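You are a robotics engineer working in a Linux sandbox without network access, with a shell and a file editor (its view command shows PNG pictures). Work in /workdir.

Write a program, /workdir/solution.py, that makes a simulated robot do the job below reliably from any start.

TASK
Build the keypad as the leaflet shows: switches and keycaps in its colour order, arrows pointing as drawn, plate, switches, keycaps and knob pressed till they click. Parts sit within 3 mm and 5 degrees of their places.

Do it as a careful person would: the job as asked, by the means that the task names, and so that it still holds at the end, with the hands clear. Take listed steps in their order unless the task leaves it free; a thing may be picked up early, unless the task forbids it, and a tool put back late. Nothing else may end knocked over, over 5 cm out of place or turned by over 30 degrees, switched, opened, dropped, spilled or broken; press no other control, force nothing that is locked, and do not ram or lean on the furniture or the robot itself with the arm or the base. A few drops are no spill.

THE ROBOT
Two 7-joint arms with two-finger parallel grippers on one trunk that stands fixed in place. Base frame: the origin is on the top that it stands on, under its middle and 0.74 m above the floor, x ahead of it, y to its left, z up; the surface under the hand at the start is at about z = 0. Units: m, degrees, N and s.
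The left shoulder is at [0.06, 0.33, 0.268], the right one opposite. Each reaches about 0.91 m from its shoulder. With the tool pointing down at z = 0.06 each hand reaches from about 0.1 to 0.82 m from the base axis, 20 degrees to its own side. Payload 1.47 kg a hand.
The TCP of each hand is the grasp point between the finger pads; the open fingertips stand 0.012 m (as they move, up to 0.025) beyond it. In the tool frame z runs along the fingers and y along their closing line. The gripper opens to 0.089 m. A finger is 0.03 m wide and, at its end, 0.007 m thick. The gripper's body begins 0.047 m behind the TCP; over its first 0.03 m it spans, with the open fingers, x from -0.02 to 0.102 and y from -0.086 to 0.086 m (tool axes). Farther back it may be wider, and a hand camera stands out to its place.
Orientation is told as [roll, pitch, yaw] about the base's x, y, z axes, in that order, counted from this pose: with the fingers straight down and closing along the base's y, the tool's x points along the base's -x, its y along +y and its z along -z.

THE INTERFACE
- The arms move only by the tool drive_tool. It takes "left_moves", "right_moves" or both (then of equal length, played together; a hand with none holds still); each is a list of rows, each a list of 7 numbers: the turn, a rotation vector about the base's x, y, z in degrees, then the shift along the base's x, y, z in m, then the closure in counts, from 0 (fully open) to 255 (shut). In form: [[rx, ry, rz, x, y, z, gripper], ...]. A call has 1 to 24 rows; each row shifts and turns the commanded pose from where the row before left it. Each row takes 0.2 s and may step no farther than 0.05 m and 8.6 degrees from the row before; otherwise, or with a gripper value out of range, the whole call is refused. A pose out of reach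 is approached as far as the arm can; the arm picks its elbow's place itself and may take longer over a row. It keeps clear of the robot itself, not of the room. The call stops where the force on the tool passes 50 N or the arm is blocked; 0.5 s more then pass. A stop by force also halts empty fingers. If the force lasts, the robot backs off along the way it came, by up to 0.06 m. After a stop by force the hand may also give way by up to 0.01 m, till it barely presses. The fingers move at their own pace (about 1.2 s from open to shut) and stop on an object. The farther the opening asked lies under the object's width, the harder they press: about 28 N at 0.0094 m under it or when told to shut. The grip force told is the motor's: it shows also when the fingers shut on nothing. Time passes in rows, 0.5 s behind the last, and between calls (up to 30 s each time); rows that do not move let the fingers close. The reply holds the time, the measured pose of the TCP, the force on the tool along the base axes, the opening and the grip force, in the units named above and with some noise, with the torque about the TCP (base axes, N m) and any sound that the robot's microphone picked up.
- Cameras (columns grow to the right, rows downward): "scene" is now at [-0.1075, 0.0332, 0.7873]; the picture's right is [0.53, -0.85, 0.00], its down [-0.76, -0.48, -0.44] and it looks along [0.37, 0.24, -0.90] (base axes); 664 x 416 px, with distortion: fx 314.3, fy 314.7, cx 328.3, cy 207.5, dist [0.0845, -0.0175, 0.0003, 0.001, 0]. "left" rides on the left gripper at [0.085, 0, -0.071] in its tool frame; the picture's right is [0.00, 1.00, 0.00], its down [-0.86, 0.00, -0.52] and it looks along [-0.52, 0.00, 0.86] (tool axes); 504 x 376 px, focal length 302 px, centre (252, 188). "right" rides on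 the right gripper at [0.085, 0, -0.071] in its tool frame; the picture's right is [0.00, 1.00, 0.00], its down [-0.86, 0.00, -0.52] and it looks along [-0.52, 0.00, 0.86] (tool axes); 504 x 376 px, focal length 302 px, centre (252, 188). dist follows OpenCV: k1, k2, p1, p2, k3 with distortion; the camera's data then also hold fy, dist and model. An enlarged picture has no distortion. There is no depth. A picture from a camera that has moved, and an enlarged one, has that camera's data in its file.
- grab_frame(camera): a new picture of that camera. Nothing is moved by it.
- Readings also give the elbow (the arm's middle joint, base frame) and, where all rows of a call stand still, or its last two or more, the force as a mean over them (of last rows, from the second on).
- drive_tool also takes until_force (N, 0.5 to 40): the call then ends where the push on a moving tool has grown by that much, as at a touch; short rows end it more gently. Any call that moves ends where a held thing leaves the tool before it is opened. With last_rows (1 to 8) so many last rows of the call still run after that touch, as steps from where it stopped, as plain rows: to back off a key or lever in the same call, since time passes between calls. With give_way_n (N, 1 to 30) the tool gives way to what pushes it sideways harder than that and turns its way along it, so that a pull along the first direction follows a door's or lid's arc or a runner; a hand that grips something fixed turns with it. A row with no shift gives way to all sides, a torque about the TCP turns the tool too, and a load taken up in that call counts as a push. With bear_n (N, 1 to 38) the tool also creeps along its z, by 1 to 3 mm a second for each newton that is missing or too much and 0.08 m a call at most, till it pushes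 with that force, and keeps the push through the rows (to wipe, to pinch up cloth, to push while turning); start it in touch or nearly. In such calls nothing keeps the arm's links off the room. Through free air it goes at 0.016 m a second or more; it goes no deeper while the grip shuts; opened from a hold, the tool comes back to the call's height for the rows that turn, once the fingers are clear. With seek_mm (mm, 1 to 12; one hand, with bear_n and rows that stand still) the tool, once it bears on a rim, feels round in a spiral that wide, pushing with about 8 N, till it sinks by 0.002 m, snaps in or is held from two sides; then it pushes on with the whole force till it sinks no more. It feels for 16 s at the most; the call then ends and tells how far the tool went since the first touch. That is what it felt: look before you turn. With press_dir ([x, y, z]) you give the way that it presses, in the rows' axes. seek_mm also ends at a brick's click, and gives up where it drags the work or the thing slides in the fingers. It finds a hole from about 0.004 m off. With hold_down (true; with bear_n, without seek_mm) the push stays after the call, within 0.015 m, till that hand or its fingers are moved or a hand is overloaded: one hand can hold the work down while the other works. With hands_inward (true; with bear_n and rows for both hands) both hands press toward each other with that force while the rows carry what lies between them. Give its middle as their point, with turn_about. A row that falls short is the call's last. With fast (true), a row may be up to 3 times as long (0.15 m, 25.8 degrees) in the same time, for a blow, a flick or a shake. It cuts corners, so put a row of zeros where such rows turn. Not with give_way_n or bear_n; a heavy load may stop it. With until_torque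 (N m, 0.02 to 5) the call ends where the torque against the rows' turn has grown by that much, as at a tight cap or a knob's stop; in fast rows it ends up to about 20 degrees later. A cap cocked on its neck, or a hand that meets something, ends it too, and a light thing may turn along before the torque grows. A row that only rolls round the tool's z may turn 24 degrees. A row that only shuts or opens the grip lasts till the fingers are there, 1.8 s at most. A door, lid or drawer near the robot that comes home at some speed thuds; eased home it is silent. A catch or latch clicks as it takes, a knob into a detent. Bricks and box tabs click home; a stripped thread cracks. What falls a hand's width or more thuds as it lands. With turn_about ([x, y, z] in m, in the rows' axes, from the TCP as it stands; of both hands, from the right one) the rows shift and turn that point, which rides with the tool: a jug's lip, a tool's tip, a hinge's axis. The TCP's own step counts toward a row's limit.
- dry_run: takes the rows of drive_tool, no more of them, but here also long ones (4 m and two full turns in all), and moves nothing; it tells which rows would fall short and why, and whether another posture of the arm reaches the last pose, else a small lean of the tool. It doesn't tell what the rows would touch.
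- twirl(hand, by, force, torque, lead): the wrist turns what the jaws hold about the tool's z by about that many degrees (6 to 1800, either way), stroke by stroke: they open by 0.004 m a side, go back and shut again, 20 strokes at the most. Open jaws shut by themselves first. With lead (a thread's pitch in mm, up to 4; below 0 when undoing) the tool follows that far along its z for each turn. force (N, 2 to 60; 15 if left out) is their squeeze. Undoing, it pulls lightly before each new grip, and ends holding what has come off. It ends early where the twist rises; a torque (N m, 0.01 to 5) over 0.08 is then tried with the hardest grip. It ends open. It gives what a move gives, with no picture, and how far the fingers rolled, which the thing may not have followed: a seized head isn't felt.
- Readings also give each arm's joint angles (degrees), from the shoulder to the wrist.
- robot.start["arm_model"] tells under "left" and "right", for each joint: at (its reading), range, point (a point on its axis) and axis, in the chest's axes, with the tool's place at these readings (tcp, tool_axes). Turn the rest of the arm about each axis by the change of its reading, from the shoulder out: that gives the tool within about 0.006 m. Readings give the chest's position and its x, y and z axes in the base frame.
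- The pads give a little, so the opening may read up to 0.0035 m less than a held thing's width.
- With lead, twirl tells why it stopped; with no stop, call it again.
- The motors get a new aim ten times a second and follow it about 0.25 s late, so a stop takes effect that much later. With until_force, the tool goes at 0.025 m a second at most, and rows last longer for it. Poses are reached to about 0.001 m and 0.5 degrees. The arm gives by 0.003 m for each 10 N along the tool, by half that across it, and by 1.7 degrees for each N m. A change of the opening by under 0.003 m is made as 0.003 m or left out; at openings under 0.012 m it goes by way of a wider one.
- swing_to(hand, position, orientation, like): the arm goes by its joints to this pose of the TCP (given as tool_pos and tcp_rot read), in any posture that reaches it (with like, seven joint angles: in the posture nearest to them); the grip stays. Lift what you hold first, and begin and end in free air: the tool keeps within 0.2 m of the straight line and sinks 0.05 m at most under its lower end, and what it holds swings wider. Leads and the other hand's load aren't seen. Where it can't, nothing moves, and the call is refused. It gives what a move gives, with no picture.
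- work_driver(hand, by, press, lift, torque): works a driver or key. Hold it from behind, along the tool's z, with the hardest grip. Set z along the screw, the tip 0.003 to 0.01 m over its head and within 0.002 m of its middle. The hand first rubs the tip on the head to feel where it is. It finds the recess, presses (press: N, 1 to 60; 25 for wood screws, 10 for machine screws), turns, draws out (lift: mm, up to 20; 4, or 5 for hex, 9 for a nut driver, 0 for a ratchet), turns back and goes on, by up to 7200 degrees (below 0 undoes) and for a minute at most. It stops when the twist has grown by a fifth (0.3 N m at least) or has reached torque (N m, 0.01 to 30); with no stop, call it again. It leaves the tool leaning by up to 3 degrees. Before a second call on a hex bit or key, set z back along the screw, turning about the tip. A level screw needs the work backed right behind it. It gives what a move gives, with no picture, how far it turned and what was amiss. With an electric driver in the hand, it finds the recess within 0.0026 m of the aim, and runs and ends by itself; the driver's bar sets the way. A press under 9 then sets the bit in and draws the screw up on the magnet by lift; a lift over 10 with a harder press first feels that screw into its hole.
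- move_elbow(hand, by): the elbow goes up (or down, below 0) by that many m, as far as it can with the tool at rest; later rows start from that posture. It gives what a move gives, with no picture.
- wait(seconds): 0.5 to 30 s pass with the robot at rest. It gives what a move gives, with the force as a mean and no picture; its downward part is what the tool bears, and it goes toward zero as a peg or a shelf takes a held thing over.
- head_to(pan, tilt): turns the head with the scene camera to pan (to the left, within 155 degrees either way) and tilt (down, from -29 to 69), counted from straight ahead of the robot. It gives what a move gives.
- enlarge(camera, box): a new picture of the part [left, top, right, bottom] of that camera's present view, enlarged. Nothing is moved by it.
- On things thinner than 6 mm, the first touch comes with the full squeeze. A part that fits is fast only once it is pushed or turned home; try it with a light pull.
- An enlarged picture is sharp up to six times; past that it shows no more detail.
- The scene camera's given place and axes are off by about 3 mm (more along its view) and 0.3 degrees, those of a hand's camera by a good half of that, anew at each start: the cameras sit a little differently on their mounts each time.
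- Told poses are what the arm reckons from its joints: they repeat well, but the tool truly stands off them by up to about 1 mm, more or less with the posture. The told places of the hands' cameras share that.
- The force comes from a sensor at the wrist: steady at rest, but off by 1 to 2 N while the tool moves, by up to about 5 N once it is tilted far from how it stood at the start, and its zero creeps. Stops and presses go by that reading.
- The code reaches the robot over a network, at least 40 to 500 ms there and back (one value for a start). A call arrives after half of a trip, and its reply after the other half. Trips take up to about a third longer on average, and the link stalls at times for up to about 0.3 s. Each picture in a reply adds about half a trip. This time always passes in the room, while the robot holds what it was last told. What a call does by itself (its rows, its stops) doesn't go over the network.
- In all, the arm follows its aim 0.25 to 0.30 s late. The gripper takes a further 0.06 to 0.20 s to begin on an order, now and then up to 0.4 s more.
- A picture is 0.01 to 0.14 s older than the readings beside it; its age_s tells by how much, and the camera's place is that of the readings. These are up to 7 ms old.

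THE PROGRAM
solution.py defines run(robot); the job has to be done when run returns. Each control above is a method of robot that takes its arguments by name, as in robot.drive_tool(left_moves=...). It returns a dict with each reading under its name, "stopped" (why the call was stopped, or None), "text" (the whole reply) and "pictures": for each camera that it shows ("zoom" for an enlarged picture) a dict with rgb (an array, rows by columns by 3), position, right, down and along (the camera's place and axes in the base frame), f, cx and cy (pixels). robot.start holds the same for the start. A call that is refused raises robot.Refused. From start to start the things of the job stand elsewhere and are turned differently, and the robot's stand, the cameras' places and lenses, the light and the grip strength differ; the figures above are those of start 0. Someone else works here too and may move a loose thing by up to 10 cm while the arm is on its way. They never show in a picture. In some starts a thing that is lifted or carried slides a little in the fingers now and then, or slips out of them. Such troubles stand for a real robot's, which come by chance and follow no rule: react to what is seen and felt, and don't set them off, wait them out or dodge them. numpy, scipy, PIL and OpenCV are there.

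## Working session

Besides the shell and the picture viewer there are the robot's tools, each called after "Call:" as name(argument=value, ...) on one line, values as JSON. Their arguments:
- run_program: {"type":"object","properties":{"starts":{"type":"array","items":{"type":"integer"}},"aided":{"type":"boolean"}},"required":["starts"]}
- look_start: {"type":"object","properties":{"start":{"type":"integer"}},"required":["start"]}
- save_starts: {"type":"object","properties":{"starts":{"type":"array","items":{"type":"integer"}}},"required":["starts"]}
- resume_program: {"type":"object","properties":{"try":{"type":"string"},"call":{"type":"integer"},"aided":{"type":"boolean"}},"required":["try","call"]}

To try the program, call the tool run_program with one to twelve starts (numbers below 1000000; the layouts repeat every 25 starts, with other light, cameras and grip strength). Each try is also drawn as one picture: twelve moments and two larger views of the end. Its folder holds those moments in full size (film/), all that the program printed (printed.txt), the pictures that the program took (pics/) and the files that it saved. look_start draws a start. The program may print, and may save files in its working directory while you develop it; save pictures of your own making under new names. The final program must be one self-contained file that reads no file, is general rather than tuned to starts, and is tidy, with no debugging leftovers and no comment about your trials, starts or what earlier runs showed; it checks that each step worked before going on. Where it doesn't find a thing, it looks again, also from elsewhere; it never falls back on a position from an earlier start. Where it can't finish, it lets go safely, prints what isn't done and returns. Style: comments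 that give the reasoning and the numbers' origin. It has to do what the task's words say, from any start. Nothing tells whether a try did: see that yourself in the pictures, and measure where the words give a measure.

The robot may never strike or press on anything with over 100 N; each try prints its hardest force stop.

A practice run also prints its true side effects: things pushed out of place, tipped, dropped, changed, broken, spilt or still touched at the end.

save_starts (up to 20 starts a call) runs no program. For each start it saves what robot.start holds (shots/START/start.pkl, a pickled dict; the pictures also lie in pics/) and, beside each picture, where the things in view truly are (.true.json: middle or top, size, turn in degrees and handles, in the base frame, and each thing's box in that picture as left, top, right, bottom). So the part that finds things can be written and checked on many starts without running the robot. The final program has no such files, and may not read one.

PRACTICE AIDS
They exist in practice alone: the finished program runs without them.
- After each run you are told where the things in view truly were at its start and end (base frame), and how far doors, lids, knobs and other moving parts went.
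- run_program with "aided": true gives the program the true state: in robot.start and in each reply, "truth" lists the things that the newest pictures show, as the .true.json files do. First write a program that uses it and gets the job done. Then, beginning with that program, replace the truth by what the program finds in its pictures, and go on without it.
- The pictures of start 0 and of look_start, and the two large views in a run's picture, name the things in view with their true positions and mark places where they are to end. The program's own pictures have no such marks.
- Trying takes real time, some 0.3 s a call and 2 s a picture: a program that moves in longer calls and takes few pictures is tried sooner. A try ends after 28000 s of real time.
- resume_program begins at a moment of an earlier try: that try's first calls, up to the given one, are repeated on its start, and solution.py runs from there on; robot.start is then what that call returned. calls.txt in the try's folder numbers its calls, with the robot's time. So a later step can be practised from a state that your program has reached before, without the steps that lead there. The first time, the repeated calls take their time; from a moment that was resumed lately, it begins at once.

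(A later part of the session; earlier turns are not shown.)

```bash
cd /workdir && wc -l src/*.py && cat mk.sh && cat ex/harness.py
```

```text
   11 src/a_head.py
  216 src/b_geom.py
   85 src/c_parts.py
   70 src/d_fit.py
  199 src/e_hand.py
  155 src/f_sight.py
  117 src/g_room.py
  503 src/h_job.py
 1356 total
#!/bin/bash
cd /workdir
if [ "$1" = final ]; then cat src/[a-y]*.py > solution.py; else cat src/[a-y]*.py ex/harness.py $1 > solution.py; fi
python3 -m py_compile solution.py && wc -l solution.py


# ===== development harness =====
import pickle, time, traceback
_LOG = open('log.txt', 'w'); _KEEP = []; _S = dict(depth=0, n=0, truth={}, t=0, pics=0)
def P(*a): print(f"[{_S['n']:4d} {_S['t']:6.0f}]" + '  ' * _S['depth'], *a, file=_LOG, flush=True)
def desc(T): return 'None' if T is None else f"({T[0,3]/MM:.1f},{T[1,3]/MM:.1f},{T[2,3]/MM:.1f} y{yaw_of(T):.1f} t{tilt_of(T):.1f})"
def _d(x):
    if isinstance(x, Part): return x.name
    if isinstance(x, Grasp): return f"G(fine={x.fine} askew={x.askew} c={x.cost:.1f} {desc(x.tool)})"
    if isinstance(x, np.ndarray) and x.shape == (4, 4): return desc(x)
    if isinstance(x, (list, tuple)): return f'[{len(x)}]'
    if isinstance(x, (View, Overview)) or callable(x): return ''
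    if isinstance(x, float): return f'{x:.3f}'
    return str(x)[:40]
class _Robot:
    def __init__(s, r): s._r = r; s.start = r.start; s.Refused = r.Refused
    def __getattr__(s, name):
        def call(**k):
            try: r = getattr(s._r, name)(**k)
            except s._r.Refused as e: P('REFUSED', name, str(e)[:150]); raise
            _S['n'] += 1; _S['t'] = r.get('t', _S['t']); _S['pics'] += len(r.get('pictures') or {})
            for t in r.get('truth', []): _S['truth'][t['name']] = t
            if r.get('heard'): P('HEARD', r['heard'], r.get('left_wrist_force'))
            if r.get('stopped'): P('stopped:', r['stopped'][:70], r.get('left_tool_pos'), r.get('left_wrist_force'))
            for key in r:
                if 'short' in key or 'out of reach' in key: P(name, key[:40], str(r[key])[:110])
            if name == 'move_elbow': P('elbow', r['left_joint angles'], r['left_tool_pos'])
            return r
        return call
def _wrap(cls, name, post=None):
    f = getattr(cls, name)
    def g(self, *a, **k):
        P(name, *map(_d, a)); _S['depth'] += 1
        try:
            r = f(self, *a, **k)
            if post or r is not None: P('->', _d(r), post(self, *a) if post else '')
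            return r
        except Setback as e:
            if not getattr(e, 'told', 0): P('SETBACK', e); e.told = 1
            raise
        finally: _S['depth'] -= 1
    setattr(cls, name, g)
for _n in 'survey take put_aside shift insert press is_seated attempt reach_for'.split(): _wrap(Builder, _n)
_wrap(Hand, 'upright_elbow', lambda s: s.joints)
_wrap(Builder, 'straighten_arm', lambda s: s.hand.joints)
_wrap(Builder, 'orient', lambda s: desc(s.keypad.T))
_accept = Builder.accept
def _acc(self, part, view, T, q, doubt):
    r = _accept(self, part, view, T, q, doubt)
    P('see', part.name, desc(T), f'q={q:.2f}', 'OK' if r else 'NO', desc(part.T) if r else '')
    _KEEP.append(dict(tag='see', name=part.name, view=_v(view), T=T, q=q, ok=r, n=_S['n'], built=len(self.built))); return r
Builder.accept = _acc
def _v(view): return dict(rgb=view.rgb, f=view.f, cx=view.centre[0] + .5, cy=view.centre[1] + .5, T=view.T, blockers=[(s.low, s.high, m) for s, m in view.blockers])
_search = search
def search(view, shape, guesses, firm, prior=None):
    r = _search(view, shape, guesses, firm, prior); _S['last'] = (view, *r); return r
_lih = Builder.look_in_hand
def _lh(self, view):
    r = _lih(self, view); part, grasp, inside = self.held; e = row_between(grasp.tool, inverse(inside))
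    P('in hand', part.name, f"q={_S['last'][2]:.2f}", 'tool-nominal deg', np.round(e[:3], 1), 'mm', np.round(e[3:] / MM, 2), f'op={self.hand.opening/MM:.1f}')
    _KEEP.append(dict(tag='held', name=part.name, view=_v(view), T=_S['last'][1], q=_S['last'][2], n=_S['n'], tool=self.hand.T, built=len(self.built), keypad=self.keypad.T)); return r
Builder.look_in_hand = _lh
_lu = Builder.line_up
def _lu2(self):
    a = self.keypad.T; _lu(self); e = row_between(np.eye(4), inverse(a) @ self.keypad.T); P('keypad moved', np.round(e[3:5] / MM, 2), round(e[2], 2))
Builder.line_up = _lu2
_ch = Builder.check_hold
def _ch2(self):
    part, g, inside = self.held
    if self.keypad.T is not None and part is not self.keypad:
        e = inverse(self.seat(part)) @ self.hand.T @ inside
        if np.linalg.norm(e[:3, 3]) < .03: P('part in seat frame', desc(e), np.round(self.hand.force, 1))
    _ch(self)
Builder.check_hold = _ch2
_is = Builder.is_seated
def _is2(self, part):
    r = _is(self, part); v, T, q = _S['last']; P('seated', desc(inverse(self.seat(part)) @ T), f'q={q:.2f}')
    _KEEP.append(dict(tag='seated', name=part.name, view=_v(v), T=T, q=q, n=_S['n'], keypad=self.keypad.T, built=len(self.built))); return r
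Builder.is_seated = _is2
_run = run
def run(robot):
    t0 = time.time()
    try: _run(_Robot(robot))
    except Exception: P(traceback.format_exc()); raise
    finally:
        P('END real', round(time.time() - t0), 'pics', _S['pics']); pickle.dump(_KEEP, open('keep.pkl', 'wb'))
ATTEMPTS = 5
```

```bash
cd /workdir && cat src/a_head.py src/b_geom.py src/c_parts.py src/d_fit.py
```

```text
import math
import re
from collections import namedtuple
from itertools import islice, product

import cv2
import numpy as np
from scipy import ndimage
from scipy.spatial.transform import Rotation

MM = 0.001


# ---------------------------------------------------------------------------
# Rigid poses (4 x 4 matrices) and pictures
# ---------------------------------------------------------------------------

def pose(position=(0, 0, 0), rotation=None):
    T = np.eye(4)
    T[:3, 3] = position
    if rotation is not None:
        T[:3, :3] = rotation
    return T


def turn(vector):
    """Rotation matrix of a rotation vector in degrees."""
    return cv2.Rodrigues(np.radians(np.asarray(vector, float)))[0]


def flat(x, y, z, yaw):
    return pose((x, y, z), turn((0, 0, yaw)))


def inverse(T):
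    return pose(-T[:3, :3].T @ T[:3, 3], T[:3, :3].T)


def apply(T, points):
    return np.asarray(points, float) @ T[:3, :3].T + T[:3, 3]


def yaw_of(T):
    return math.degrees(math.atan2(T[1, 0] - T[0, 1], T[0, 0] + T[1, 1]))


def tilt_of(T):
    """Angle between the z axis of T and the vertical, up or down."""
    return math.degrees(math.acos(min(1.0, abs(T[2, 2]))))


def rotation_between(A, B):
    """Rotation vector (degrees, outer frame) that takes the axes of A to those of B."""
    return Rotation.from_matrix(B[:3, :3] @ A[:3, :3].T).as_rotvec(degrees=True)


def is_near(A, B, millimetres, degrees, any_yaw=False):
    angles = rotation_between(A, B)[:2 if any_yaw else 3]
    return np.linalg.norm(A[:3, 3] - B[:3, 3]) < millimetres * MM and np.linalg.norm(angles) < degrees


def wrap(angle, period=360.0):
    return (angle + period / 2) % period - period / 2


def camera_pose(picture):
    axes = np.array([picture["right"], picture["down"], picture["along"]], float).T
    u, _, vt = np.linalg.svd(axes)
    return pose(picture["position"], u @ vt)


class View:
    """A picture without distortion and the pose of its camera."""

    def __init__(self, picture, camera=None):
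        self.rgb = np.ascontiguousarray(picture["rgb"])
        self.T = camera_pose(picture) if camera is None else camera
        self.eye = self.T[:3, 3]
        self.f = float(picture["f"])
        # The principal point is told from the picture's corner, array indices count from a pixel's middle.
        self.centre = np.array([picture["cx"], picture["cy"]], float) - 0.5
        self.size = np.array(self.rgb.shape[1::-1])
        self.blockers = []
        self._smooth = {}

    def project(self, points):
        d = (np.asarray(points, float) - self.eye) @ self.T[:3, :3]
        return d[..., :2] / np.maximum(d[..., 2:], 1e-4) * self.f + self.centre

    def rays(self, pixels):
        xy = (np.asarray(pixels, float) - self.centre) / self.f
        return np.concatenate([xy, np.ones_like(xy[..., :1])], -1) @ self.T[:3, :3].T

    def on_plane(self, pixels, z):
        d = self.rays(pixels)
        return self.eye + d * (z - self.eye[2]) / np.minimum(d[..., 2:], -1e-4)

    def scale(self, point):
        """Pixels per metre at a point."""
        return self.f / max(1e-3, (np.asarray(point) - self.eye) @ self.T[:3, 2])

    def inside(self, pixels, margin=0):
        return np.all((pixels >= margin) & (pixels <= self.size - 1 - margin), -1)

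    def reduced(self, factor):
        """The same view with a whole number of pixels merged into one."""
        width, height = self.size // factor
        rgb = cv2.resize(self.rgb[:height * factor, :width * factor], (width, height), interpolation=cv2.INTER_AREA)
        cx, cy = (self.centre + 0.5) / factor
        view = View(dict(rgb=rgb, f=self.f / factor, cx=cx, cy=cy), self.T)
        view.blockers = self.blockers
        return view

    def colours(self, points):
        """The colours at which points (rows x columns x 3) appear, and which of them are in plain sight."""
        pixels = self.project(points).astype(np.float32)
        clear = np.ones(self.rgb.shape[:2], np.uint8)
        for solid, _ in self.blockers:
            cv2.fillConvexPoly(clear, cv2.convexHull(self.project(solid.corners).astype(np.int32)), 0)
        clear = cv2.erode(clear, np.ones((5, 5), np.uint8))
        return cv2.remap(self.smooth(0.7), pixels, None, cv2.INTER_LINEAR), cv2.remap(clear, pixels, None, cv2.INTER_NEAREST) > 0

    def smooth(self, sigma):
        if sigma not in self._smooth:
            self._smooth[sigma] = cv2.GaussianBlur(self.rgb.astype(np.float32), (0, 0), sigma)
        return self._smooth[sigma]


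# ---------------------------------------------------------------------------
# Shapes: convex solids that hide things, and edges that are looked for
# ---------------------------------------------------------------------------

def rect(width, depth, z, x=0.0, y=0.0):
    """Corners (anticlockwise, m) of a level rectangle given in mm."""
    return np.array([[x + i * width / 2, y + j * depth / 2, z] for i, j in ((1, -1), (1, 1), (-1, 1), (-1, -1))]) * MM


def ring(diameter, z, x=0.0, y=0.0, sides=24):
    a = np.arange(sides) * 2 * np.pi / sides
    return np.stack([x + diameter / 2 * np.cos(a), y + diameter / 2 * np.sin(a), np.full(sides, z)], 1) * MM


class Solid:
    """The convex body between two like polygons."""

    def __init__(self, low, high):
        self.low, self.high = low, high
        self.corners = np.vstack([low, high])
        sides = np.cross(np.roll(low, -1, 0) - low, high - low)
        top = np.cross(high[1] - high[0], high[2] - high[1])
        normals = np.vstack([sides, top, -top])
        self.normals = normals / np.linalg.norm(normals, axis=1, keepdims=True)
        self.offsets = np.sum(self.normals * np.vstack([low, high[0], low[0]]), 1)

    def moved(self, T):
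        return Solid(apply(T, self.low), apply(T, self.high))

    def hides(self, eye, points, margin=0.0):
        """Which points lie behind the solid, grown by margin, as seen from eye."""
        room = self.offsets + margin - self.normals @ eye
        speed = (points - eye) @ self.normals.T
        t = room / np.where(np.abs(speed) < 1e-12, 1e-12, speed)
        enter = np.where(speed < 0, t, -np.inf).max(1)
        leave = np.where(speed >= 0, t, np.inf).min(1)
        return (enter < leave) & (enter < 1) & (leave > 0)


class Shape:
    """A part as solids and edges. An edge with a side is expected brighter (+1) or darker (-1) on its left."""

    def __init__(self):
        self.solids, self.rounds, self.edges = [], [], []

    def line(self, a, b, weight=1.0, side=0):
        self.edges.append(np.r_[a, b, weight, side])
        return self

    def loop(self, corners, weight=1.0, side=0):
        for a, b in zip(corners, np.roll(corners, -1, 0)):
            self.line(a, b, weight, side)
        return self

    def body(self, low, high, foot=1.0, top=1.0, upright=1.0):
        """Add a solid; the three weights tell how far its lower, upper and upright edges are trusted."""
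        solid = Solid(low, high)
        self.solids.append(solid)
        if foot:
            self.loop(low, foot)
        if top:
            self.loop(high, top)
        if upright and len(low) > 8:
            self.rounds.append((solid, upright))
        elif upright:
            for a, b in zip(low, high):
                self.line(a, b, upright)
        return self

    def add(self, other, T, weight=1.0):
        """Mount another shape at pose T; with weight 0 it only hides things."""
        self.solids += [s.moved(T) for s in other.solids]
        if weight:
            self.rounds += [(s.moved(T), w * weight) for s, w in other.rounds]
            self.edges += [np.r_[apply(T, e[:3]), apply(T, e[3:6]), e[6] * weight, e[7]] for e in other.edges]
        return self

    def corners(self):
        return np.vstack([s.corners for s in self.solids])

    def samples(self, eye, spacing):
        """Points on the edges that can be seen from eye, with their directions, weights and sides."""
        edges = list(self.edges)
        for solid, weight in self.rounds:
            front = solid.normals[:-2] @ eye > solid.offsets[:-2]
            edges += [np.r_[solid.low[i], solid.high[i], weight, 0] for i in np.flatnonzero(front != np.roll(front, 1))]
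        edges = np.array(edges)
        along = edges[:, 3:6] - edges[:, :3]
        length = np.linalg.norm(along, axis=1)
        count = np.maximum(1, np.round(length / spacing)).astype(int)
        index = np.repeat(np.arange(len(edges)), count)
        share = (np.arange(len(index)) - np.repeat(np.cumsum(count) - count, count) + 0.5) / count[index]
        points = edges[index, :3] + along[index] * share[:, None]
        seen = np.ones(len(points), bool)
        for solid in self.solids:
            seen &= ~solid.hides(eye, points, -0.02 * MM)
        index = index[seen]
        weight = edges[index, 6] * np.minimum(1, length[index] / count[index] / spacing)
        return points[seen], along[index] / length[index, None], weight, edges[index, 7]


# ---------------------------------------------------------------------------
# The parts of the kit. Sizes are in mm as measured in close views; each part's
# origin is the middle of its underside, and x runs along the row to the knob.
# ---------------------------------------------------------------------------

KEY_X = (-45.0, -26.0, -7.0, 12.0)
KNOB_X = 40.0
PIN_X = 60.5
CASE_TOP = 15.0


def case_shape():
    shape = Shape().body(rect(132.2, 50, 1.2), rect(132.2, 50, 10.4), foot=0.5, top=0.3, upright=0.3)
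    shape.body(rect(129.6, 49.7, 10.4), rect(129.6, 49.7, CASE_TOP), foot=0, upright=0.3)
    shape.loop(rect(113.4, 33.5, CASE_TOP), 1, -1)
    for x in (-PIN_X, PIN_X):
        shape.body(ring(3.9, CASE_TOP, x), ring(3.9, 18.6, x), top=0)
        shape.body(ring(3.9, 18.6, x), ring(1.9, 20.3, x), foot=0)
    return shape


def board_shape():
    shape = Shape().body(rect(110, 30, 0), rect(110, 30, 1.6), foot=0.5, upright=0)
    for x in KEY_X:
        shape.body(rect(10.8, 5.7, 1.6, x), rect(10.8, 5.7, 3.5, x), upright=0)
    shape.body(rect(12, 12, 1.6, KNOB_X), rect(12, 12, 3.5, KNOB_X), foot=0, upright=0)
    shape.body(ring(9, 3.5, KNOB_X), ring(9, 10, KNOB_X))
    shape.body(ring(6, 10, KNOB_X), ring(6, 19, KNOB_X))
    return shape.body(ring(6, 19, KNOB_X), ring(2.7, 20.5, KNOB_X), foot=0)


def plate_shape():
    shape = Shape().body(rect(130, 50.1, 0), rect(130, 50.1, 5), foot=0.5)
    for x in KEY_X:
        shape.loop(rect(14.07, 14.07, 5, x), 1, -1)
    for x, diameter in ((KNOB_X, 10.2), (-PIN_X, 4.3), (PIN_X, 4.3)):
        shape.loop(ring(diameter, 5, x), 1, -1)
    return shape


def switch_shape():
    shape = Shape().body(rect(13.8, 13.8, 1.2), rect(13.8, 13.8, 5), top=0)
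    shape.body(rect(15.5, 15.5, 5), rect(15.5, 15.5, 6), top=0)
    shape.body(rect(14.5, 14.5, 6), rect(13.8, 13.8, 11.55), foot=0)
    shape.body(rect(4.04, 4.04, 11.55), rect(4.04, 4.04, 14.1), top=0.3)
    return shape.body(rect(4.04, 4.04, 14.1), rect(2.65, 2.65, 15.1), foot=0)


def cap_shape(arrow):
    """A keycap with a white arrow at that angle from its x axis, or with a white square if arrow is None."""
    shape = Shape().body(rect(17.95, 17.95, 0), rect(18.15, 18.15, 3.4), top=0.5)
    shape.body(rect(18.15, 18.15, 3.4), rect(14.8, 14.8, 11), foot=0)
    if arrow is None:
        return shape.loop(rect(6.4, 6.4, 11.25), 1, 1)
    triangle = np.array([[3.74, 0, 11.25], [-3.68, 4.32, 11.25], [-3.68, -4.32, 11.25]]) * MM
    return shape.loop(triangle @ turn((0, 0, arrow)).T, 1, 1)


def knob_shape():
    shape = Shape().body(ring(19.7, 0), ring(19.7, 14.5), top=0.5)
    return shape.body(ring(19.7, 14.5), ring(18.9, 15), foot=0, top=0.5, upright=0)


class Part:
    """A piece of the kit. It looks the same after a turn by symmetry degrees; T is its pose once it has been seen."""

    def __init__(self, name, kind, colour, shape, symmetry, x=0.0):
        self.name, self.kind, self.colour, self.shape, self.symmetry, self.x = name, kind, colour, shape, symmetry, x
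        self.size = np.ptp(shape.corners(), axis=0)
        self.middle = np.array([0, 0, self.size[2] / 2])
        self.small = self.size[0] < 0.03
        self.T = None


def kit():
    """The parts in the order of the leaflet's steps; colours and arrows are listed from the label's end to the knob's."""
    parts = [Part("case", "case", "slate", case_shape(), 180), Part("board", "board", "board", board_shape(), 360),
             Part("plate", "plate", "white", plate_shape(), 360)]
    for x, colour in zip(KEY_X, ("red", "blue", "brown", "yellow")):
        parts.append(Part(colour + " switch", "switch", colour, switch_shape(), 90, x))
    for x, colour, arrow in zip(KEY_X, ("green", "orange", "purple", "teal"), (0, None, -90, 90)):
        parts.append(Part(colour + " keycap", "cap", colour, cap_shape(arrow), 90 if arrow is None else 360, x))
    return parts + [Part("knob", "knob", "gold", knob_shape(), 15, KNOB_X)]


# ---------------------------------------------------------------------------
# Fitting a shape to the edges in a picture
# ---------------------------------------------------------------------------

def find_edges(view, shape, T, reach, spacing):
    """For points on the shape's visible edges: the nearest clear colour step across them, within reach pixels."""
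    scale = view.scale(T[:3, 3])
    points, along, weight, side = shape.samples(apply(inverse(T), view.eye), spacing / scale)
    points, along = apply(T, points), along @ T[:3, :3].T
    pixels = view.project(points)
    keep = view.inside(pixels, 3)
    for solid, margin in view.blockers:
        keep &= ~solid.hides(view.eye, points, margin)
    points, along, weight, side, pixels = points[keep], along[keep], weight[keep], side[keep], pixels[keep]
    if len(points) < 8:
        return None
    tangent = view.project(points + along * 1e-4) - pixels
    tangent /= np.linalg.norm(tangent, axis=1, keepdims=True) + 1e-12
    normal = np.stack([tangent[:, 1], -tangent[:, 0]], 1)
    # Profiles across the edge, averaged along it against the grain.
    across = np.arange(-reach - 2, reach + 3, dtype=np.float32)
    image = view.smooth(1.0 if reach <= 6 else 1.6)
    profile = 0
    for shift in (-0.3 * spacing, 0, 0.3 * spacing):
        grid = ((pixels + shift * tangent)[:, None] + across[None, :, None] * normal[:, None]).astype(np.float32)
        profile = profile + cv2.remap(image, grid, None, cv2.INTER_LINEAR, borderMode=cv2.BORDER_REPLICATE) / 3
    slope = (profile[:, 2:] - profile[:, :-2]) / 2
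    # Relative to the square root of the brightness, so that edges within dark parts count as well.
    strength = np.linalg.norm(slope, axis=2)
    strength[side[:, None] * slope.sum(2) < 0] = 0
    contrast = strength / np.sqrt(profile[:, 1:-1].mean(2) + 10)
    middle = strength[:, 1:-1]
    peak = (middle >= strength[:, :-2]) & (middle > strength[:, 2:])
    merit = peak * np.tanh(contrast[:, 1:-1] / 0.45) * np.exp(-0.5 * (across[2:-2] / (0.8 * reach)) ** 2)
    best = merit.argmax(1)
    row = np.arange(len(best))
    a, b, c = (strength[row, best + k] for k in range(3))
    offset = best - reach + 0.5 * (a - c) / np.minimum(a - 2 * b + c, -1e-6) * peak[row, best]
    trust = peak[row, best] * np.clip(contrast[row, best + 1] / 0.25 - 0.3, 0, 1)
    return points, pixels, normal, offset, weight, trust


def fit(view, shape, T, firm, reaches=(12, 8, 5, 3, 3), prior=None):
    """Move pose T till the shape's edges lie on the picture's.

    firm holds six tolerances (mm along its x, y, z, degrees about them) that tie the result to the prior
    (T itself if left out). Returns the pose and the share of the edges that were found in their places.
    """
    prior = T if prior is None else prior
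    axes = np.kron(np.eye(2), prior[:3, :3])
    spring = axes @ np.diag(np.r_[np.multiply(firm[:3], MM), np.radians(firm[3:])] ** -2) @ axes.T
    for reach in reaches:
        found = find_edges(view, shape, T, reach, 7)
        if found is None:
            return T, 0.0
        points, pixels, normal, offset, weight, trust = found
        d = (points - view.eye) @ view.T[:3, :3]
        gradient = np.c_[normal, -np.sum(normal * d[:, :2], 1) / d[:, 2]] * (view.f / d[:, 2:]) @ view.T[:3, :3].T
        J = np.c_[gradient, np.cross(points - T[:3, 3], gradient)]
        drift = np.r_[prior[:3, 3] - T[:3, 3], np.radians(rotation_between(T, prior))]
        step = np.zeros(6)
        for width in (reach, 0.6 * reach, 0.4 * reach, 0.3 * reach):
            # Neighbouring points share their errors, so each counts as if it were 1.5 pixels uncertain.
            w = weight * trust / (1 + ((offset - J @ step) / width) ** 2) ** 2 / 1.5 ** 2
            step = np.linalg.solve(J.T @ (J * w[:, None]) + spring, J.T @ (w * offset) + spring @ drift)
        T = pose(T[:3, 3] + step[:3], turn(np.degrees(step[3:])) @ T[:3, :3])
    hit = trust * np.exp(-0.5 * ((offset - J @ step) / 1.2) ** 2)
    return T, float(np.sum(weight * hit) / np.sum(weight))
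```

```bash
cd /workdir && cat src/e_hand.py src/f_sight.py
```

```text
# ---------------------------------------------------------------------------
# One arm with its gripper and camera
# ---------------------------------------------------------------------------

DOWN = np.diag([-1.0, 1.0, -1.0])  # the tool's axes at roll = pitch = yaw = 0
FULL_OPENING = 0.0888
PICTURE = np.array([504, 376])
WRIST = pose((0, 0, -0.247))  # where the last joints meet, in the tool frame


def tool_pose(x, y, z, yaw, lean=0.0):
    """A tool that points down; a positive lean tips it about the closing line so that the camera's side rises."""
    return pose((x, y, z), turn((0, 0, yaw)) @ turn((0, lean, 0)) @ DOWN)


def raised(T, height):
    return pose((0, 0, height)) @ T


def tip_reach(opening):
    """How far the fingertips stand beyond the TCP: they swing on links 55 mm long, from 12 mm open to 24 mm shut."""
    return math.sqrt(0.055 ** 2 - (0.0355 - (FULL_OPENING - opening) / 2) ** 2) - 0.030


def finger_marks():
    """Edges of the fully open fingers in the tool frame (mm), with the side on which the brighter table lies."""
    shape = Shape()
    for hand in (1, -1):
        for a, b, side in (((-10, 44.4, 11), (10, 44.4, 11), 1), ((15, 52.14, -4), (15, 52.14, 7), -1),
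                           ((14.95, 46.6, 11.2), (14.95, 50.6, 11.2), 1), ((-14.28, 44.4, -8), (-14.28, 44.4, 5), 1)):
            shape.line(np.multiply(a, (MM, hand * MM, MM)), np.multiply(b, (MM, hand * MM, MM)), 1, side * hand)
    return shape


def row_between(A, B):
    return np.r_[rotation_between(A, B), B[:3, 3] - A[:3, 3]]


def stepped(T, row):
    return pose(T[:3, 3] + row[3:], turn(row[:3]) @ T[:3, :3])


class Hand:
    """T is the measured pose of the tool, aim the commanded one, which rows are counted from."""

    def __init__(self, robot, name):
        self.robot, self.name = robot, name
        self.base = np.array(robot.start["arm_model"][name]["point"][0][:2])
        self.counts = 0
        self.snaps = 0
        self.read(robot.start)
        self.aim = self.T
        picture = robot.start["pictures"][name]
        self.focal = float(picture["f"])
        self.mount = self.told_mount = inverse(self.T) @ camera_pose(picture)

    def read(self, reply):
        angles = reply[self.name + "_tcp_rot"]
        self.T = pose(reply[self.name + "_tool_pos"], Rotation.from_euler("xyz", angles, True).as_matrix() @ DOWN)
        self.opening = reply[self.name + "_opening"]
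        self.joints = reply[self.name + "_joint angles"]
        self.force = np.array(reply[self.name + "_wrist_force"])
        self.snaps += len(re.findall("snap|click", reply.get("heard") or ""))

    def drive(self, rows, loaded=False, **options):
        """Play rows and tell whether all were reached; loaded says that the arm is meant to be bent by a push."""
        for first in range(0, len(rows), 24):
            chunk = rows[first:first + 24]
            moves = [[*map(float, row), self.counts] for row in chunk]
            reply = self.robot.drive_tool(**{self.name + "_moves": moves}, **options)
            self.read(reply)
            if reply["stopped"] or any("out of reach" in key for key in reply):
                self.aim = self.T
                return False
            for row in chunk:
                self.aim = stepped(self.aim, row)
            if not loaded:
                # Each stop scatters by 0.3 mm about the aim, so the aim is known best as a running mean.
                error = row_between(self.aim, self.T)
                astray = np.linalg.norm(error[3:]) > 2 * MM or np.linalg.norm(error[:3]) > 1.5
                self.aim = self.T if astray else stepped(self.aim, 0.3 * error)
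        return True

    def move(self, *poses, step=0.04, **options):
        """Go through poses on straight lines, in rows of at most step metres and 8 degrees."""
        rows = []
        for A, B in zip((self.aim, *poses), poses):
            row = row_between(A, B)
            count = max(1, math.ceil(np.linalg.norm(row[:3]) / 8), math.ceil(np.linalg.norm(row[3:]) / step))
            rows += [row / count] * count
        return self.drive(rows, **options)

    def lower(self, T, force):
        """Go slowly to T; True if something was touched on the way."""
        return not self.move(T, step=2.5 * MM, until_force=force)

    def rise(self, height):
        return self.move(raised(self.aim, height), step=0.02)

    def set_opening(self, opening):
        self.counts = round(255 * (1 - opening / FULL_OPENING))

    def grip(self, opening):
        self.set_opening(opening)
        self.drive([np.zeros(6)])

    def can_follow(self, poses):
        """Ask the robot whether the arm gets through these poses without meeting a joint's end or itself."""
        if len(poses) > 24:
            poses = [poses[round(i)] for i in np.linspace(0, len(poses) - 3, 22)] + poses[-2:]
        moves = [[*map(float, row_between(A, B)), self.counts] for A, B in zip((self.aim, *poses), poses)]
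        try:
            reply = self.robot.dry_run(**{self.name + "_moves": moves})
        except self.robot.Refused:
            return False
        return not any("would fall short" in key for key in reply)

    def polar(self, T):
        """Radius, bearing and height of tool poses about the arm's own axis, and the tool's yaw less that bearing."""
        x, y = T[..., 0, 3] - self.base[0], T[..., 1, 3] - self.base[1]
        bearing = np.degrees(np.arctan2(y, x))
        yaw = np.degrees(np.arctan2(-T[..., 1, 0] - T[..., 0, 1], T[..., 1, 1] - T[..., 0, 0]))
        return np.stack([np.hypot(x, y), bearing, T[..., 2, 3], (yaw - bearing) % 360], -1)

    def arc(self, A, B):
        """Poses from A to B round the arm's own axis, so that the last joint never passes its end."""
        ends = self.polar(np.array([A, B]))
        tilts = [rotation_between(pose(rotation=DOWN), flat(0, 0, 0, -e[1] - e[3]) @ T) for e, T in zip(ends, (A, B))]
        radius, bearing, height, twist = ends[1] - ends[0]
        length = np.linalg.norm([radius, math.radians(bearing) * ends[:, 0].max(), height])
        angle = np.linalg.norm([bearing + twist, *(tilts[1] - tilts[0])])
        count = math.ceil(max(length / 0.03, angle / 7.5, abs(twist) / 12, 1e-3))
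        poses = []
        for share in np.arange(1, count + 1) / count:
            radius, bearing, height, twist = ends[0] + share * (ends[1] - ends[0])
            place = flat(*self.base, height, bearing) @ flat(radius, 0, 0, twist)
            poses.append(place @ pose(rotation=turn(tilts[0] + share * (tilts[1] - tilts[0])) @ DOWN))
        return poses

    def reaches(self, poses):
        """A quick first test: the last joint is 22 degrees or more from its end, and the wrist within the arm's range."""
        wrist = self.polar(poses @ WRIST)
        twists = np.abs(np.stack([wrist[..., 3], self.polar(poses)[..., 3]]) - 180).max(0)
        return (twists < 158) & (wrist[..., 0] > 0.183) & (wrist[..., 0] < 0.68)

    def upright_elbow(self):
        """The elbow drifts sideways over many moves and uses up the last joint's range; put it back on top."""
        _, bearing, _, twist = self.polar(self.T @ WRIST)
        like = [-bearing, self.joints[1], 0, self.joints[3], 0, self.joints[5], twist - 180]
        angles = Rotation.from_matrix(self.T[:3, :3] @ DOWN).as_euler("xyz", True)
        try:
            self.read(self.robot.swing_to(hand=self.name, position=self.T[:3, 3].tolist(), orientation=angles.tolist(),
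                                          like=[float(angle) for angle in like]))
        except self.robot.Refused:
            return
        self.aim = self.T

    def fingers(self, T, opening):
        """The fingers as solids with a margin, for telling what they hide."""
        tip, gap = tip_reach(opening) / MM + 0.5, opening / MM / 2
        solids = []
        for side in (1, -1):
            solids.append(Solid(rect(30, 13, tip - 45, 0, side * (gap + 6.5)), rect(30, 8, tip, 0, side * (gap + 4))))
            solids.append(Solid(rect(24, 40, tip - 75, 0, side * (gap + 23)), rect(24, 16, tip - 28, 0, side * (gap + 11))))
        return [(solid.moved(T), 0.3 * MM) for solid in solids]

    def picture(self, box=None):
        if box is None:
            picture = self.robot.grab_frame(camera=self.name)["pictures"][self.name]
        else:
            picture = self.robot.enlarge(camera=self.name, box=[round(float(v)) for v in box])["pictures"]["zoom"]
        # The picture tells the pose to more places than the readings do.
        self.T = camera_pose(picture) @ inverse(self.told_mount)
        view = View(picture, self.T @ self.mount)
        view.blockers = self.fingers(self.T, self.opening)
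        return view

    def pixels(self, T, points):
        """Where points would lie in the plain picture with the tool at T."""
        d = apply(inverse(T @ self.mount), points)
        return d[..., :2] / np.maximum(d[..., 2:], 1e-3) * self.focal + PICTURE / 2

    def look(self, points, margin=1.3):
        """A picture enlarged round the points, by six times at most."""
        pixels = np.clip(self.pixels(self.T, points), 0, PICTURE)
        low, high = pixels.min(0), pixels.max(0)
        half = PICTURE / 2 * np.clip(np.max((high - low) / PICTURE) * margin, 1 / 6, 1)
        middle = np.clip((low + high) / 2, half, PICTURE - half)
        return self.picture((*(middle - half), *(middle + half)))

    def calibrate(self):
        """Find how the camera sits on its mount from the open fingers; returns how well they were seen."""
        view = self.picture((72, 110, 432, 376))
        view.blockers = []
        seen, quality = fit(view, finger_marks(), self.T, (4, 4, 4, 0.02, 0.02, 0.02), (14, 10, 6, 4, 3))
        self.mount = inverse(seen) @ self.T @ self.mount
        return quality


# ---------------------------------------------------------------------------
# Finding things by colour on a grid over the table, and telling them by shape
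# ---------------------------------------------------------------------------

CELL = 1.5 * MM
GRID = np.stack(np.meshgrid(np.arange(-0.06, 0.66, CELL), np.arange(-0.3, 0.64, CELL), indexing="ij"), -1)
TABLE = np.array([1.13, 1.0, 0.79])  # the table top's colour when the plate and the holders are neutral grey

# Ranges of hue, chroma and brightness (the table has 1). Glare adds white, which changes neither hue nor chroma.
COLOURS = {
    "table": ((20, 60), (0.13, 0.48), (0.45, 1.7)),
    "grey": (None, (-1, 0.13), (0.65, 9)),
    "white": (None, (-1, 0.15), (1.2, 9)),
    "slate": ((-180, -110), (0.02, 0.27), (0.1, 0.75)),
    "slate or board": ((128, 250), (0.02, 0.4), (0.1, 0.8)),
    "board": ((128, 182), (0.09, 9), (0, 9)),
    "red": ((-14, 9), (0.25, 9), (0, 9)),
    "blue": ((-152, -120), (0.23, 9), (0, 9)),
    "brown": ((7, 29), (0.06, 0.42), (0.1, 0.72)),
    "yellow": ((38, 60), (0.45, 9), (0, 9)),
    "green": ((90, 150), (0.09, 9), (0, 9)),
    "orange": ((9, 30), (0.4, 9), (0, 9)),
    "purple": ((-117, -60), (0.08, 9), (0, 9)),
    "teal": ((162, 198), (0.13, 9), (0, 9)),
    "label": ((5, 30), (0.5, 9), (0, 9)),
    "gold": ((32, 60), (0.43, 9), (0, 9)),
}


def likeness(rgb, colour):
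    """From 0 to 1: how well white-balanced pixels match one of the colours."""
    a, b = rgb[..., 0] - (rgb[..., 1] + rgb[..., 2]) / 2, 0.866 * (rgb[..., 1] - rgb[..., 2])
    hues, chromas, brightnesses = COLOURS[colour]
    tests = [(np.hypot(a, b), chromas, 0.06), (rgb.mean(-1), brightnesses, 0.15)]
    if hues:
        tests.append((np.mean(hues) + wrap(np.degrees(np.arctan2(b, a)) - np.mean(hues)), hues, 8))
    return np.prod([np.clip(np.minimum(v - low, high - v) / soft + 0.5, 0, 1) for v, (low, high), soft in tests], 0)


def cell_of(points):
    index = np.rint((np.asarray(points)[..., :2] - GRID[0, 0]) / CELL).astype(int)
    return tuple(np.moveaxis(np.clip(index, 0, np.array(GRID.shape[:2]) - 1), -1, 0))


def disc(radius):
    return cv2.getStructuringElement(cv2.MORPH_ELLIPSE, (2 * round(radius / CELL) + 1,) * 2)


def patches(mask, width):
    """What is left of a mask where a square of that width fits into it."""
    return ndimage.maximum_filter(ndimage.minimum_filter(mask, round(width / CELL) | 1), round(width / CELL) | 1)


class Overview:
    """Several views from above, white-balanced on the table top and redrawn on the grid."""

    def __init__(self, views):
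        self.views = views
        self.levels, gains = {0: [], 10: []}, []
        middle = (np.abs(GRID - (0.26, 0.15)) < (0.14, 0.25)).all(-1)
        for view in views:
            for z, layers in self.levels.items():
                rgb, seen = view.colours(np.dstack([GRID, np.full(GRID.shape[:2], z * MM)]))
                if not z:
                    warmth = (rgb[..., 0] - rgb[..., 2]) / (rgb.sum(-1) + 3)
                    table = rgb[seen & middle & (warmth > 0.03) & (warmth < 0.2)]
                    gains.append(TABLE / np.median(table if len(table) else rgb[seen], 0))
                layers.append((rgb * gains[-1].astype(np.float32), seen))
        self.gains = np.median(gains, 0)
        self.seen = np.any([seen for _, seen in self.levels[0]], 0)
        self.bare = self.best("table") > 0.5
        self.leaflets = self.find_leaflets()

    def best(self, colour):
        """A cell has a colour if any view shows it so: in the others something may stand in the way."""
        return np.max([likeness(rgb, colour) * seen for rgb, seen in self.levels[0]], 0)

    def find_leaflets(self):
        """Heights of the leaflets, which stand at the back and lean away by 30 degrees from a long straight foot."""
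        foot = np.zeros(GRID.shape[:2], bool)
        for rgb, seen in self.levels[0]:
            # Paper has half as much blue again as the table top, in any light.
            blue = np.where(seen, ndimage.uniform_filter(rgb[..., 2], 3), np.nan)
            foot |= (np.roll(blue, -4, 0) > np.maximum(0.7, 1.25 * np.roll(blue, 4, 0))) & np.roll(self.bare, 4, 0)
        foot &= np.abs(GRID[..., 0] - 0.47) < 0.11
        heights = np.zeros(GRID.shape[:2], np.float32)
        for _ in range(2):
            row = ndimage.uniform_filter1d(foot.sum(1).astype(float), 7).argmax()
            along = ndimage.maximum_filter1d(patches(foot[row - 3:row + 4].any(0), 0.012), 15)
            along = patches(along, 0.05)
            # A centimetre of margin covers a leaflet that stands 3 degrees askew.
            face = np.clip((GRID[..., 0] - GRID[row, 0, 0] + 0.01) * math.tan(math.radians(60)), 0, 0.27)
            heights = np.maximum(heights, face * along)
            # The next job's leaflet stands to the right of this one.
            foot[:, max(0, along.argmax() - 20):] = False
        return heights

    def candidates(self, part, count):
        """Places and yaws where a patch of the part's size has its colour and the surroundings have not."""
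        seen = np.sum([seen for _, seen in self.levels[10]], 0)
        like = np.sum([likeness(rgb, part.colour) * seen for rgb, seen in self.levels[10]], 0) / np.maximum(seen, 1)
        like = (like * (self.leaflets < 0.01)).astype(np.float32)
        reach = round((np.hypot(*part.size[:2]) / 2 + 0.008) / CELL)
        offsets = np.stack(np.meshgrid(*[np.arange(-reach, reach + 1) * CELL] * 2, indexing="ij"), -1)
        yaws = np.arange(0, 180, 180 if part.small else 6)
        scores = []
        for yaw in yaws:
            outside = np.max(np.abs(offsets @ turn((0, 0, yaw))[:2, :2]) - part.size[:2] / 2, -1)
            inner, outer = outside < -MM, (outside > 3 * MM) & (outside < 8 * MM)
            scores.append(cv2.filter2D(like, -1, inner / inner.sum() - outer / outer.sum()))
        score, found = np.max(scores, 0), []
        while len(found) < count and score.max() > 0.12:
            cell = np.unravel_index(score.argmax(), score.shape)
            found.append(flat(*GRID[cell], 10 * MM, yaws[np.argmax([s[cell] for s in scores])]))
            score[np.linalg.norm(GRID - GRID[cell], axis=-1) < part.size[1]] = 0
        return found


def search(view, shape, guesses, firm, prior=None):
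    """The best fit that starts from one of the guesses; all are tried roughly on a coarse picture first."""
    def merit(found):
        # Most things lie flat, and a tilt gives the fit more freedom to cling to the wrong edges.
        return found[1] - 0.002 * tilt_of(found[0])

    coarse = view.reduced(max(1, round(view.scale(guesses[0][:3, 3]) * MM / 3.2)))
    fits = sorted((fit(coarse, shape, T, firm, (12, 8, 5), prior) for T in guesses), key=merit)
    fits = [fit(coarse, shape, T, firm, (6, 4, 3), prior)[0] for T, _ in fits[-8:]]
    return max((fit(view, shape, T, firm, (6, 4, 3), prior) for T in fits), key=merit)


def shifted(T, distance):
    """T, and T moved sideways in six directions."""
    return [T] + [pose(distance * turn((0, 0, angle))[0]) @ T for angle in range(0, 360, 60)]


def has_colour(view, part, gains, T):
    """Whether a good share of what a small part would cover at T has its colour."""
    across = np.linspace(-0.4, 0.4, 7) * part.size[0]
    rgb, seen = view.colours(apply(T, np.stack(np.meshgrid(across, across, 0.6 * part.size[2]), -1)[:, :, 0]))
    return seen.any() and likeness(rgb[seen] * gains, part.colour).mean() > 0.25


def recognise(view, part, place):
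    """The pose and the quality of the part's best fit with its middle near place, lying flat or propped on something."""
    turns = [flat(0, 0, 0, yaw) @ pose(-part.middle) for yaw in np.arange(0, part.symmetry, 15 if part.small else 180)]
    tilts = [pose(rotation=turn(20 * turn((0, 0, angle))[0])) for angle in range(0, 360, 60 if part.small else 90)]
    guesses = [T @ R for T in shifted(place, 2.5 * MM) for R in turns]
    level = search(view, part.shape, guesses, (10, 10, 1 if part.small else 6, 1.5, 1.5, 20))
    if level[1] > 0.85:
        return level
    guesses = [place @ tilt @ R for tilt in tilts + [np.eye(4)] for R in turns]
    propped = search(view, part.shape, guesses, (10, 10, 2.5 if part.small else 6, 8, 8, 20))
    return propped if propped[1] > level[1] + 0.03 else level
```

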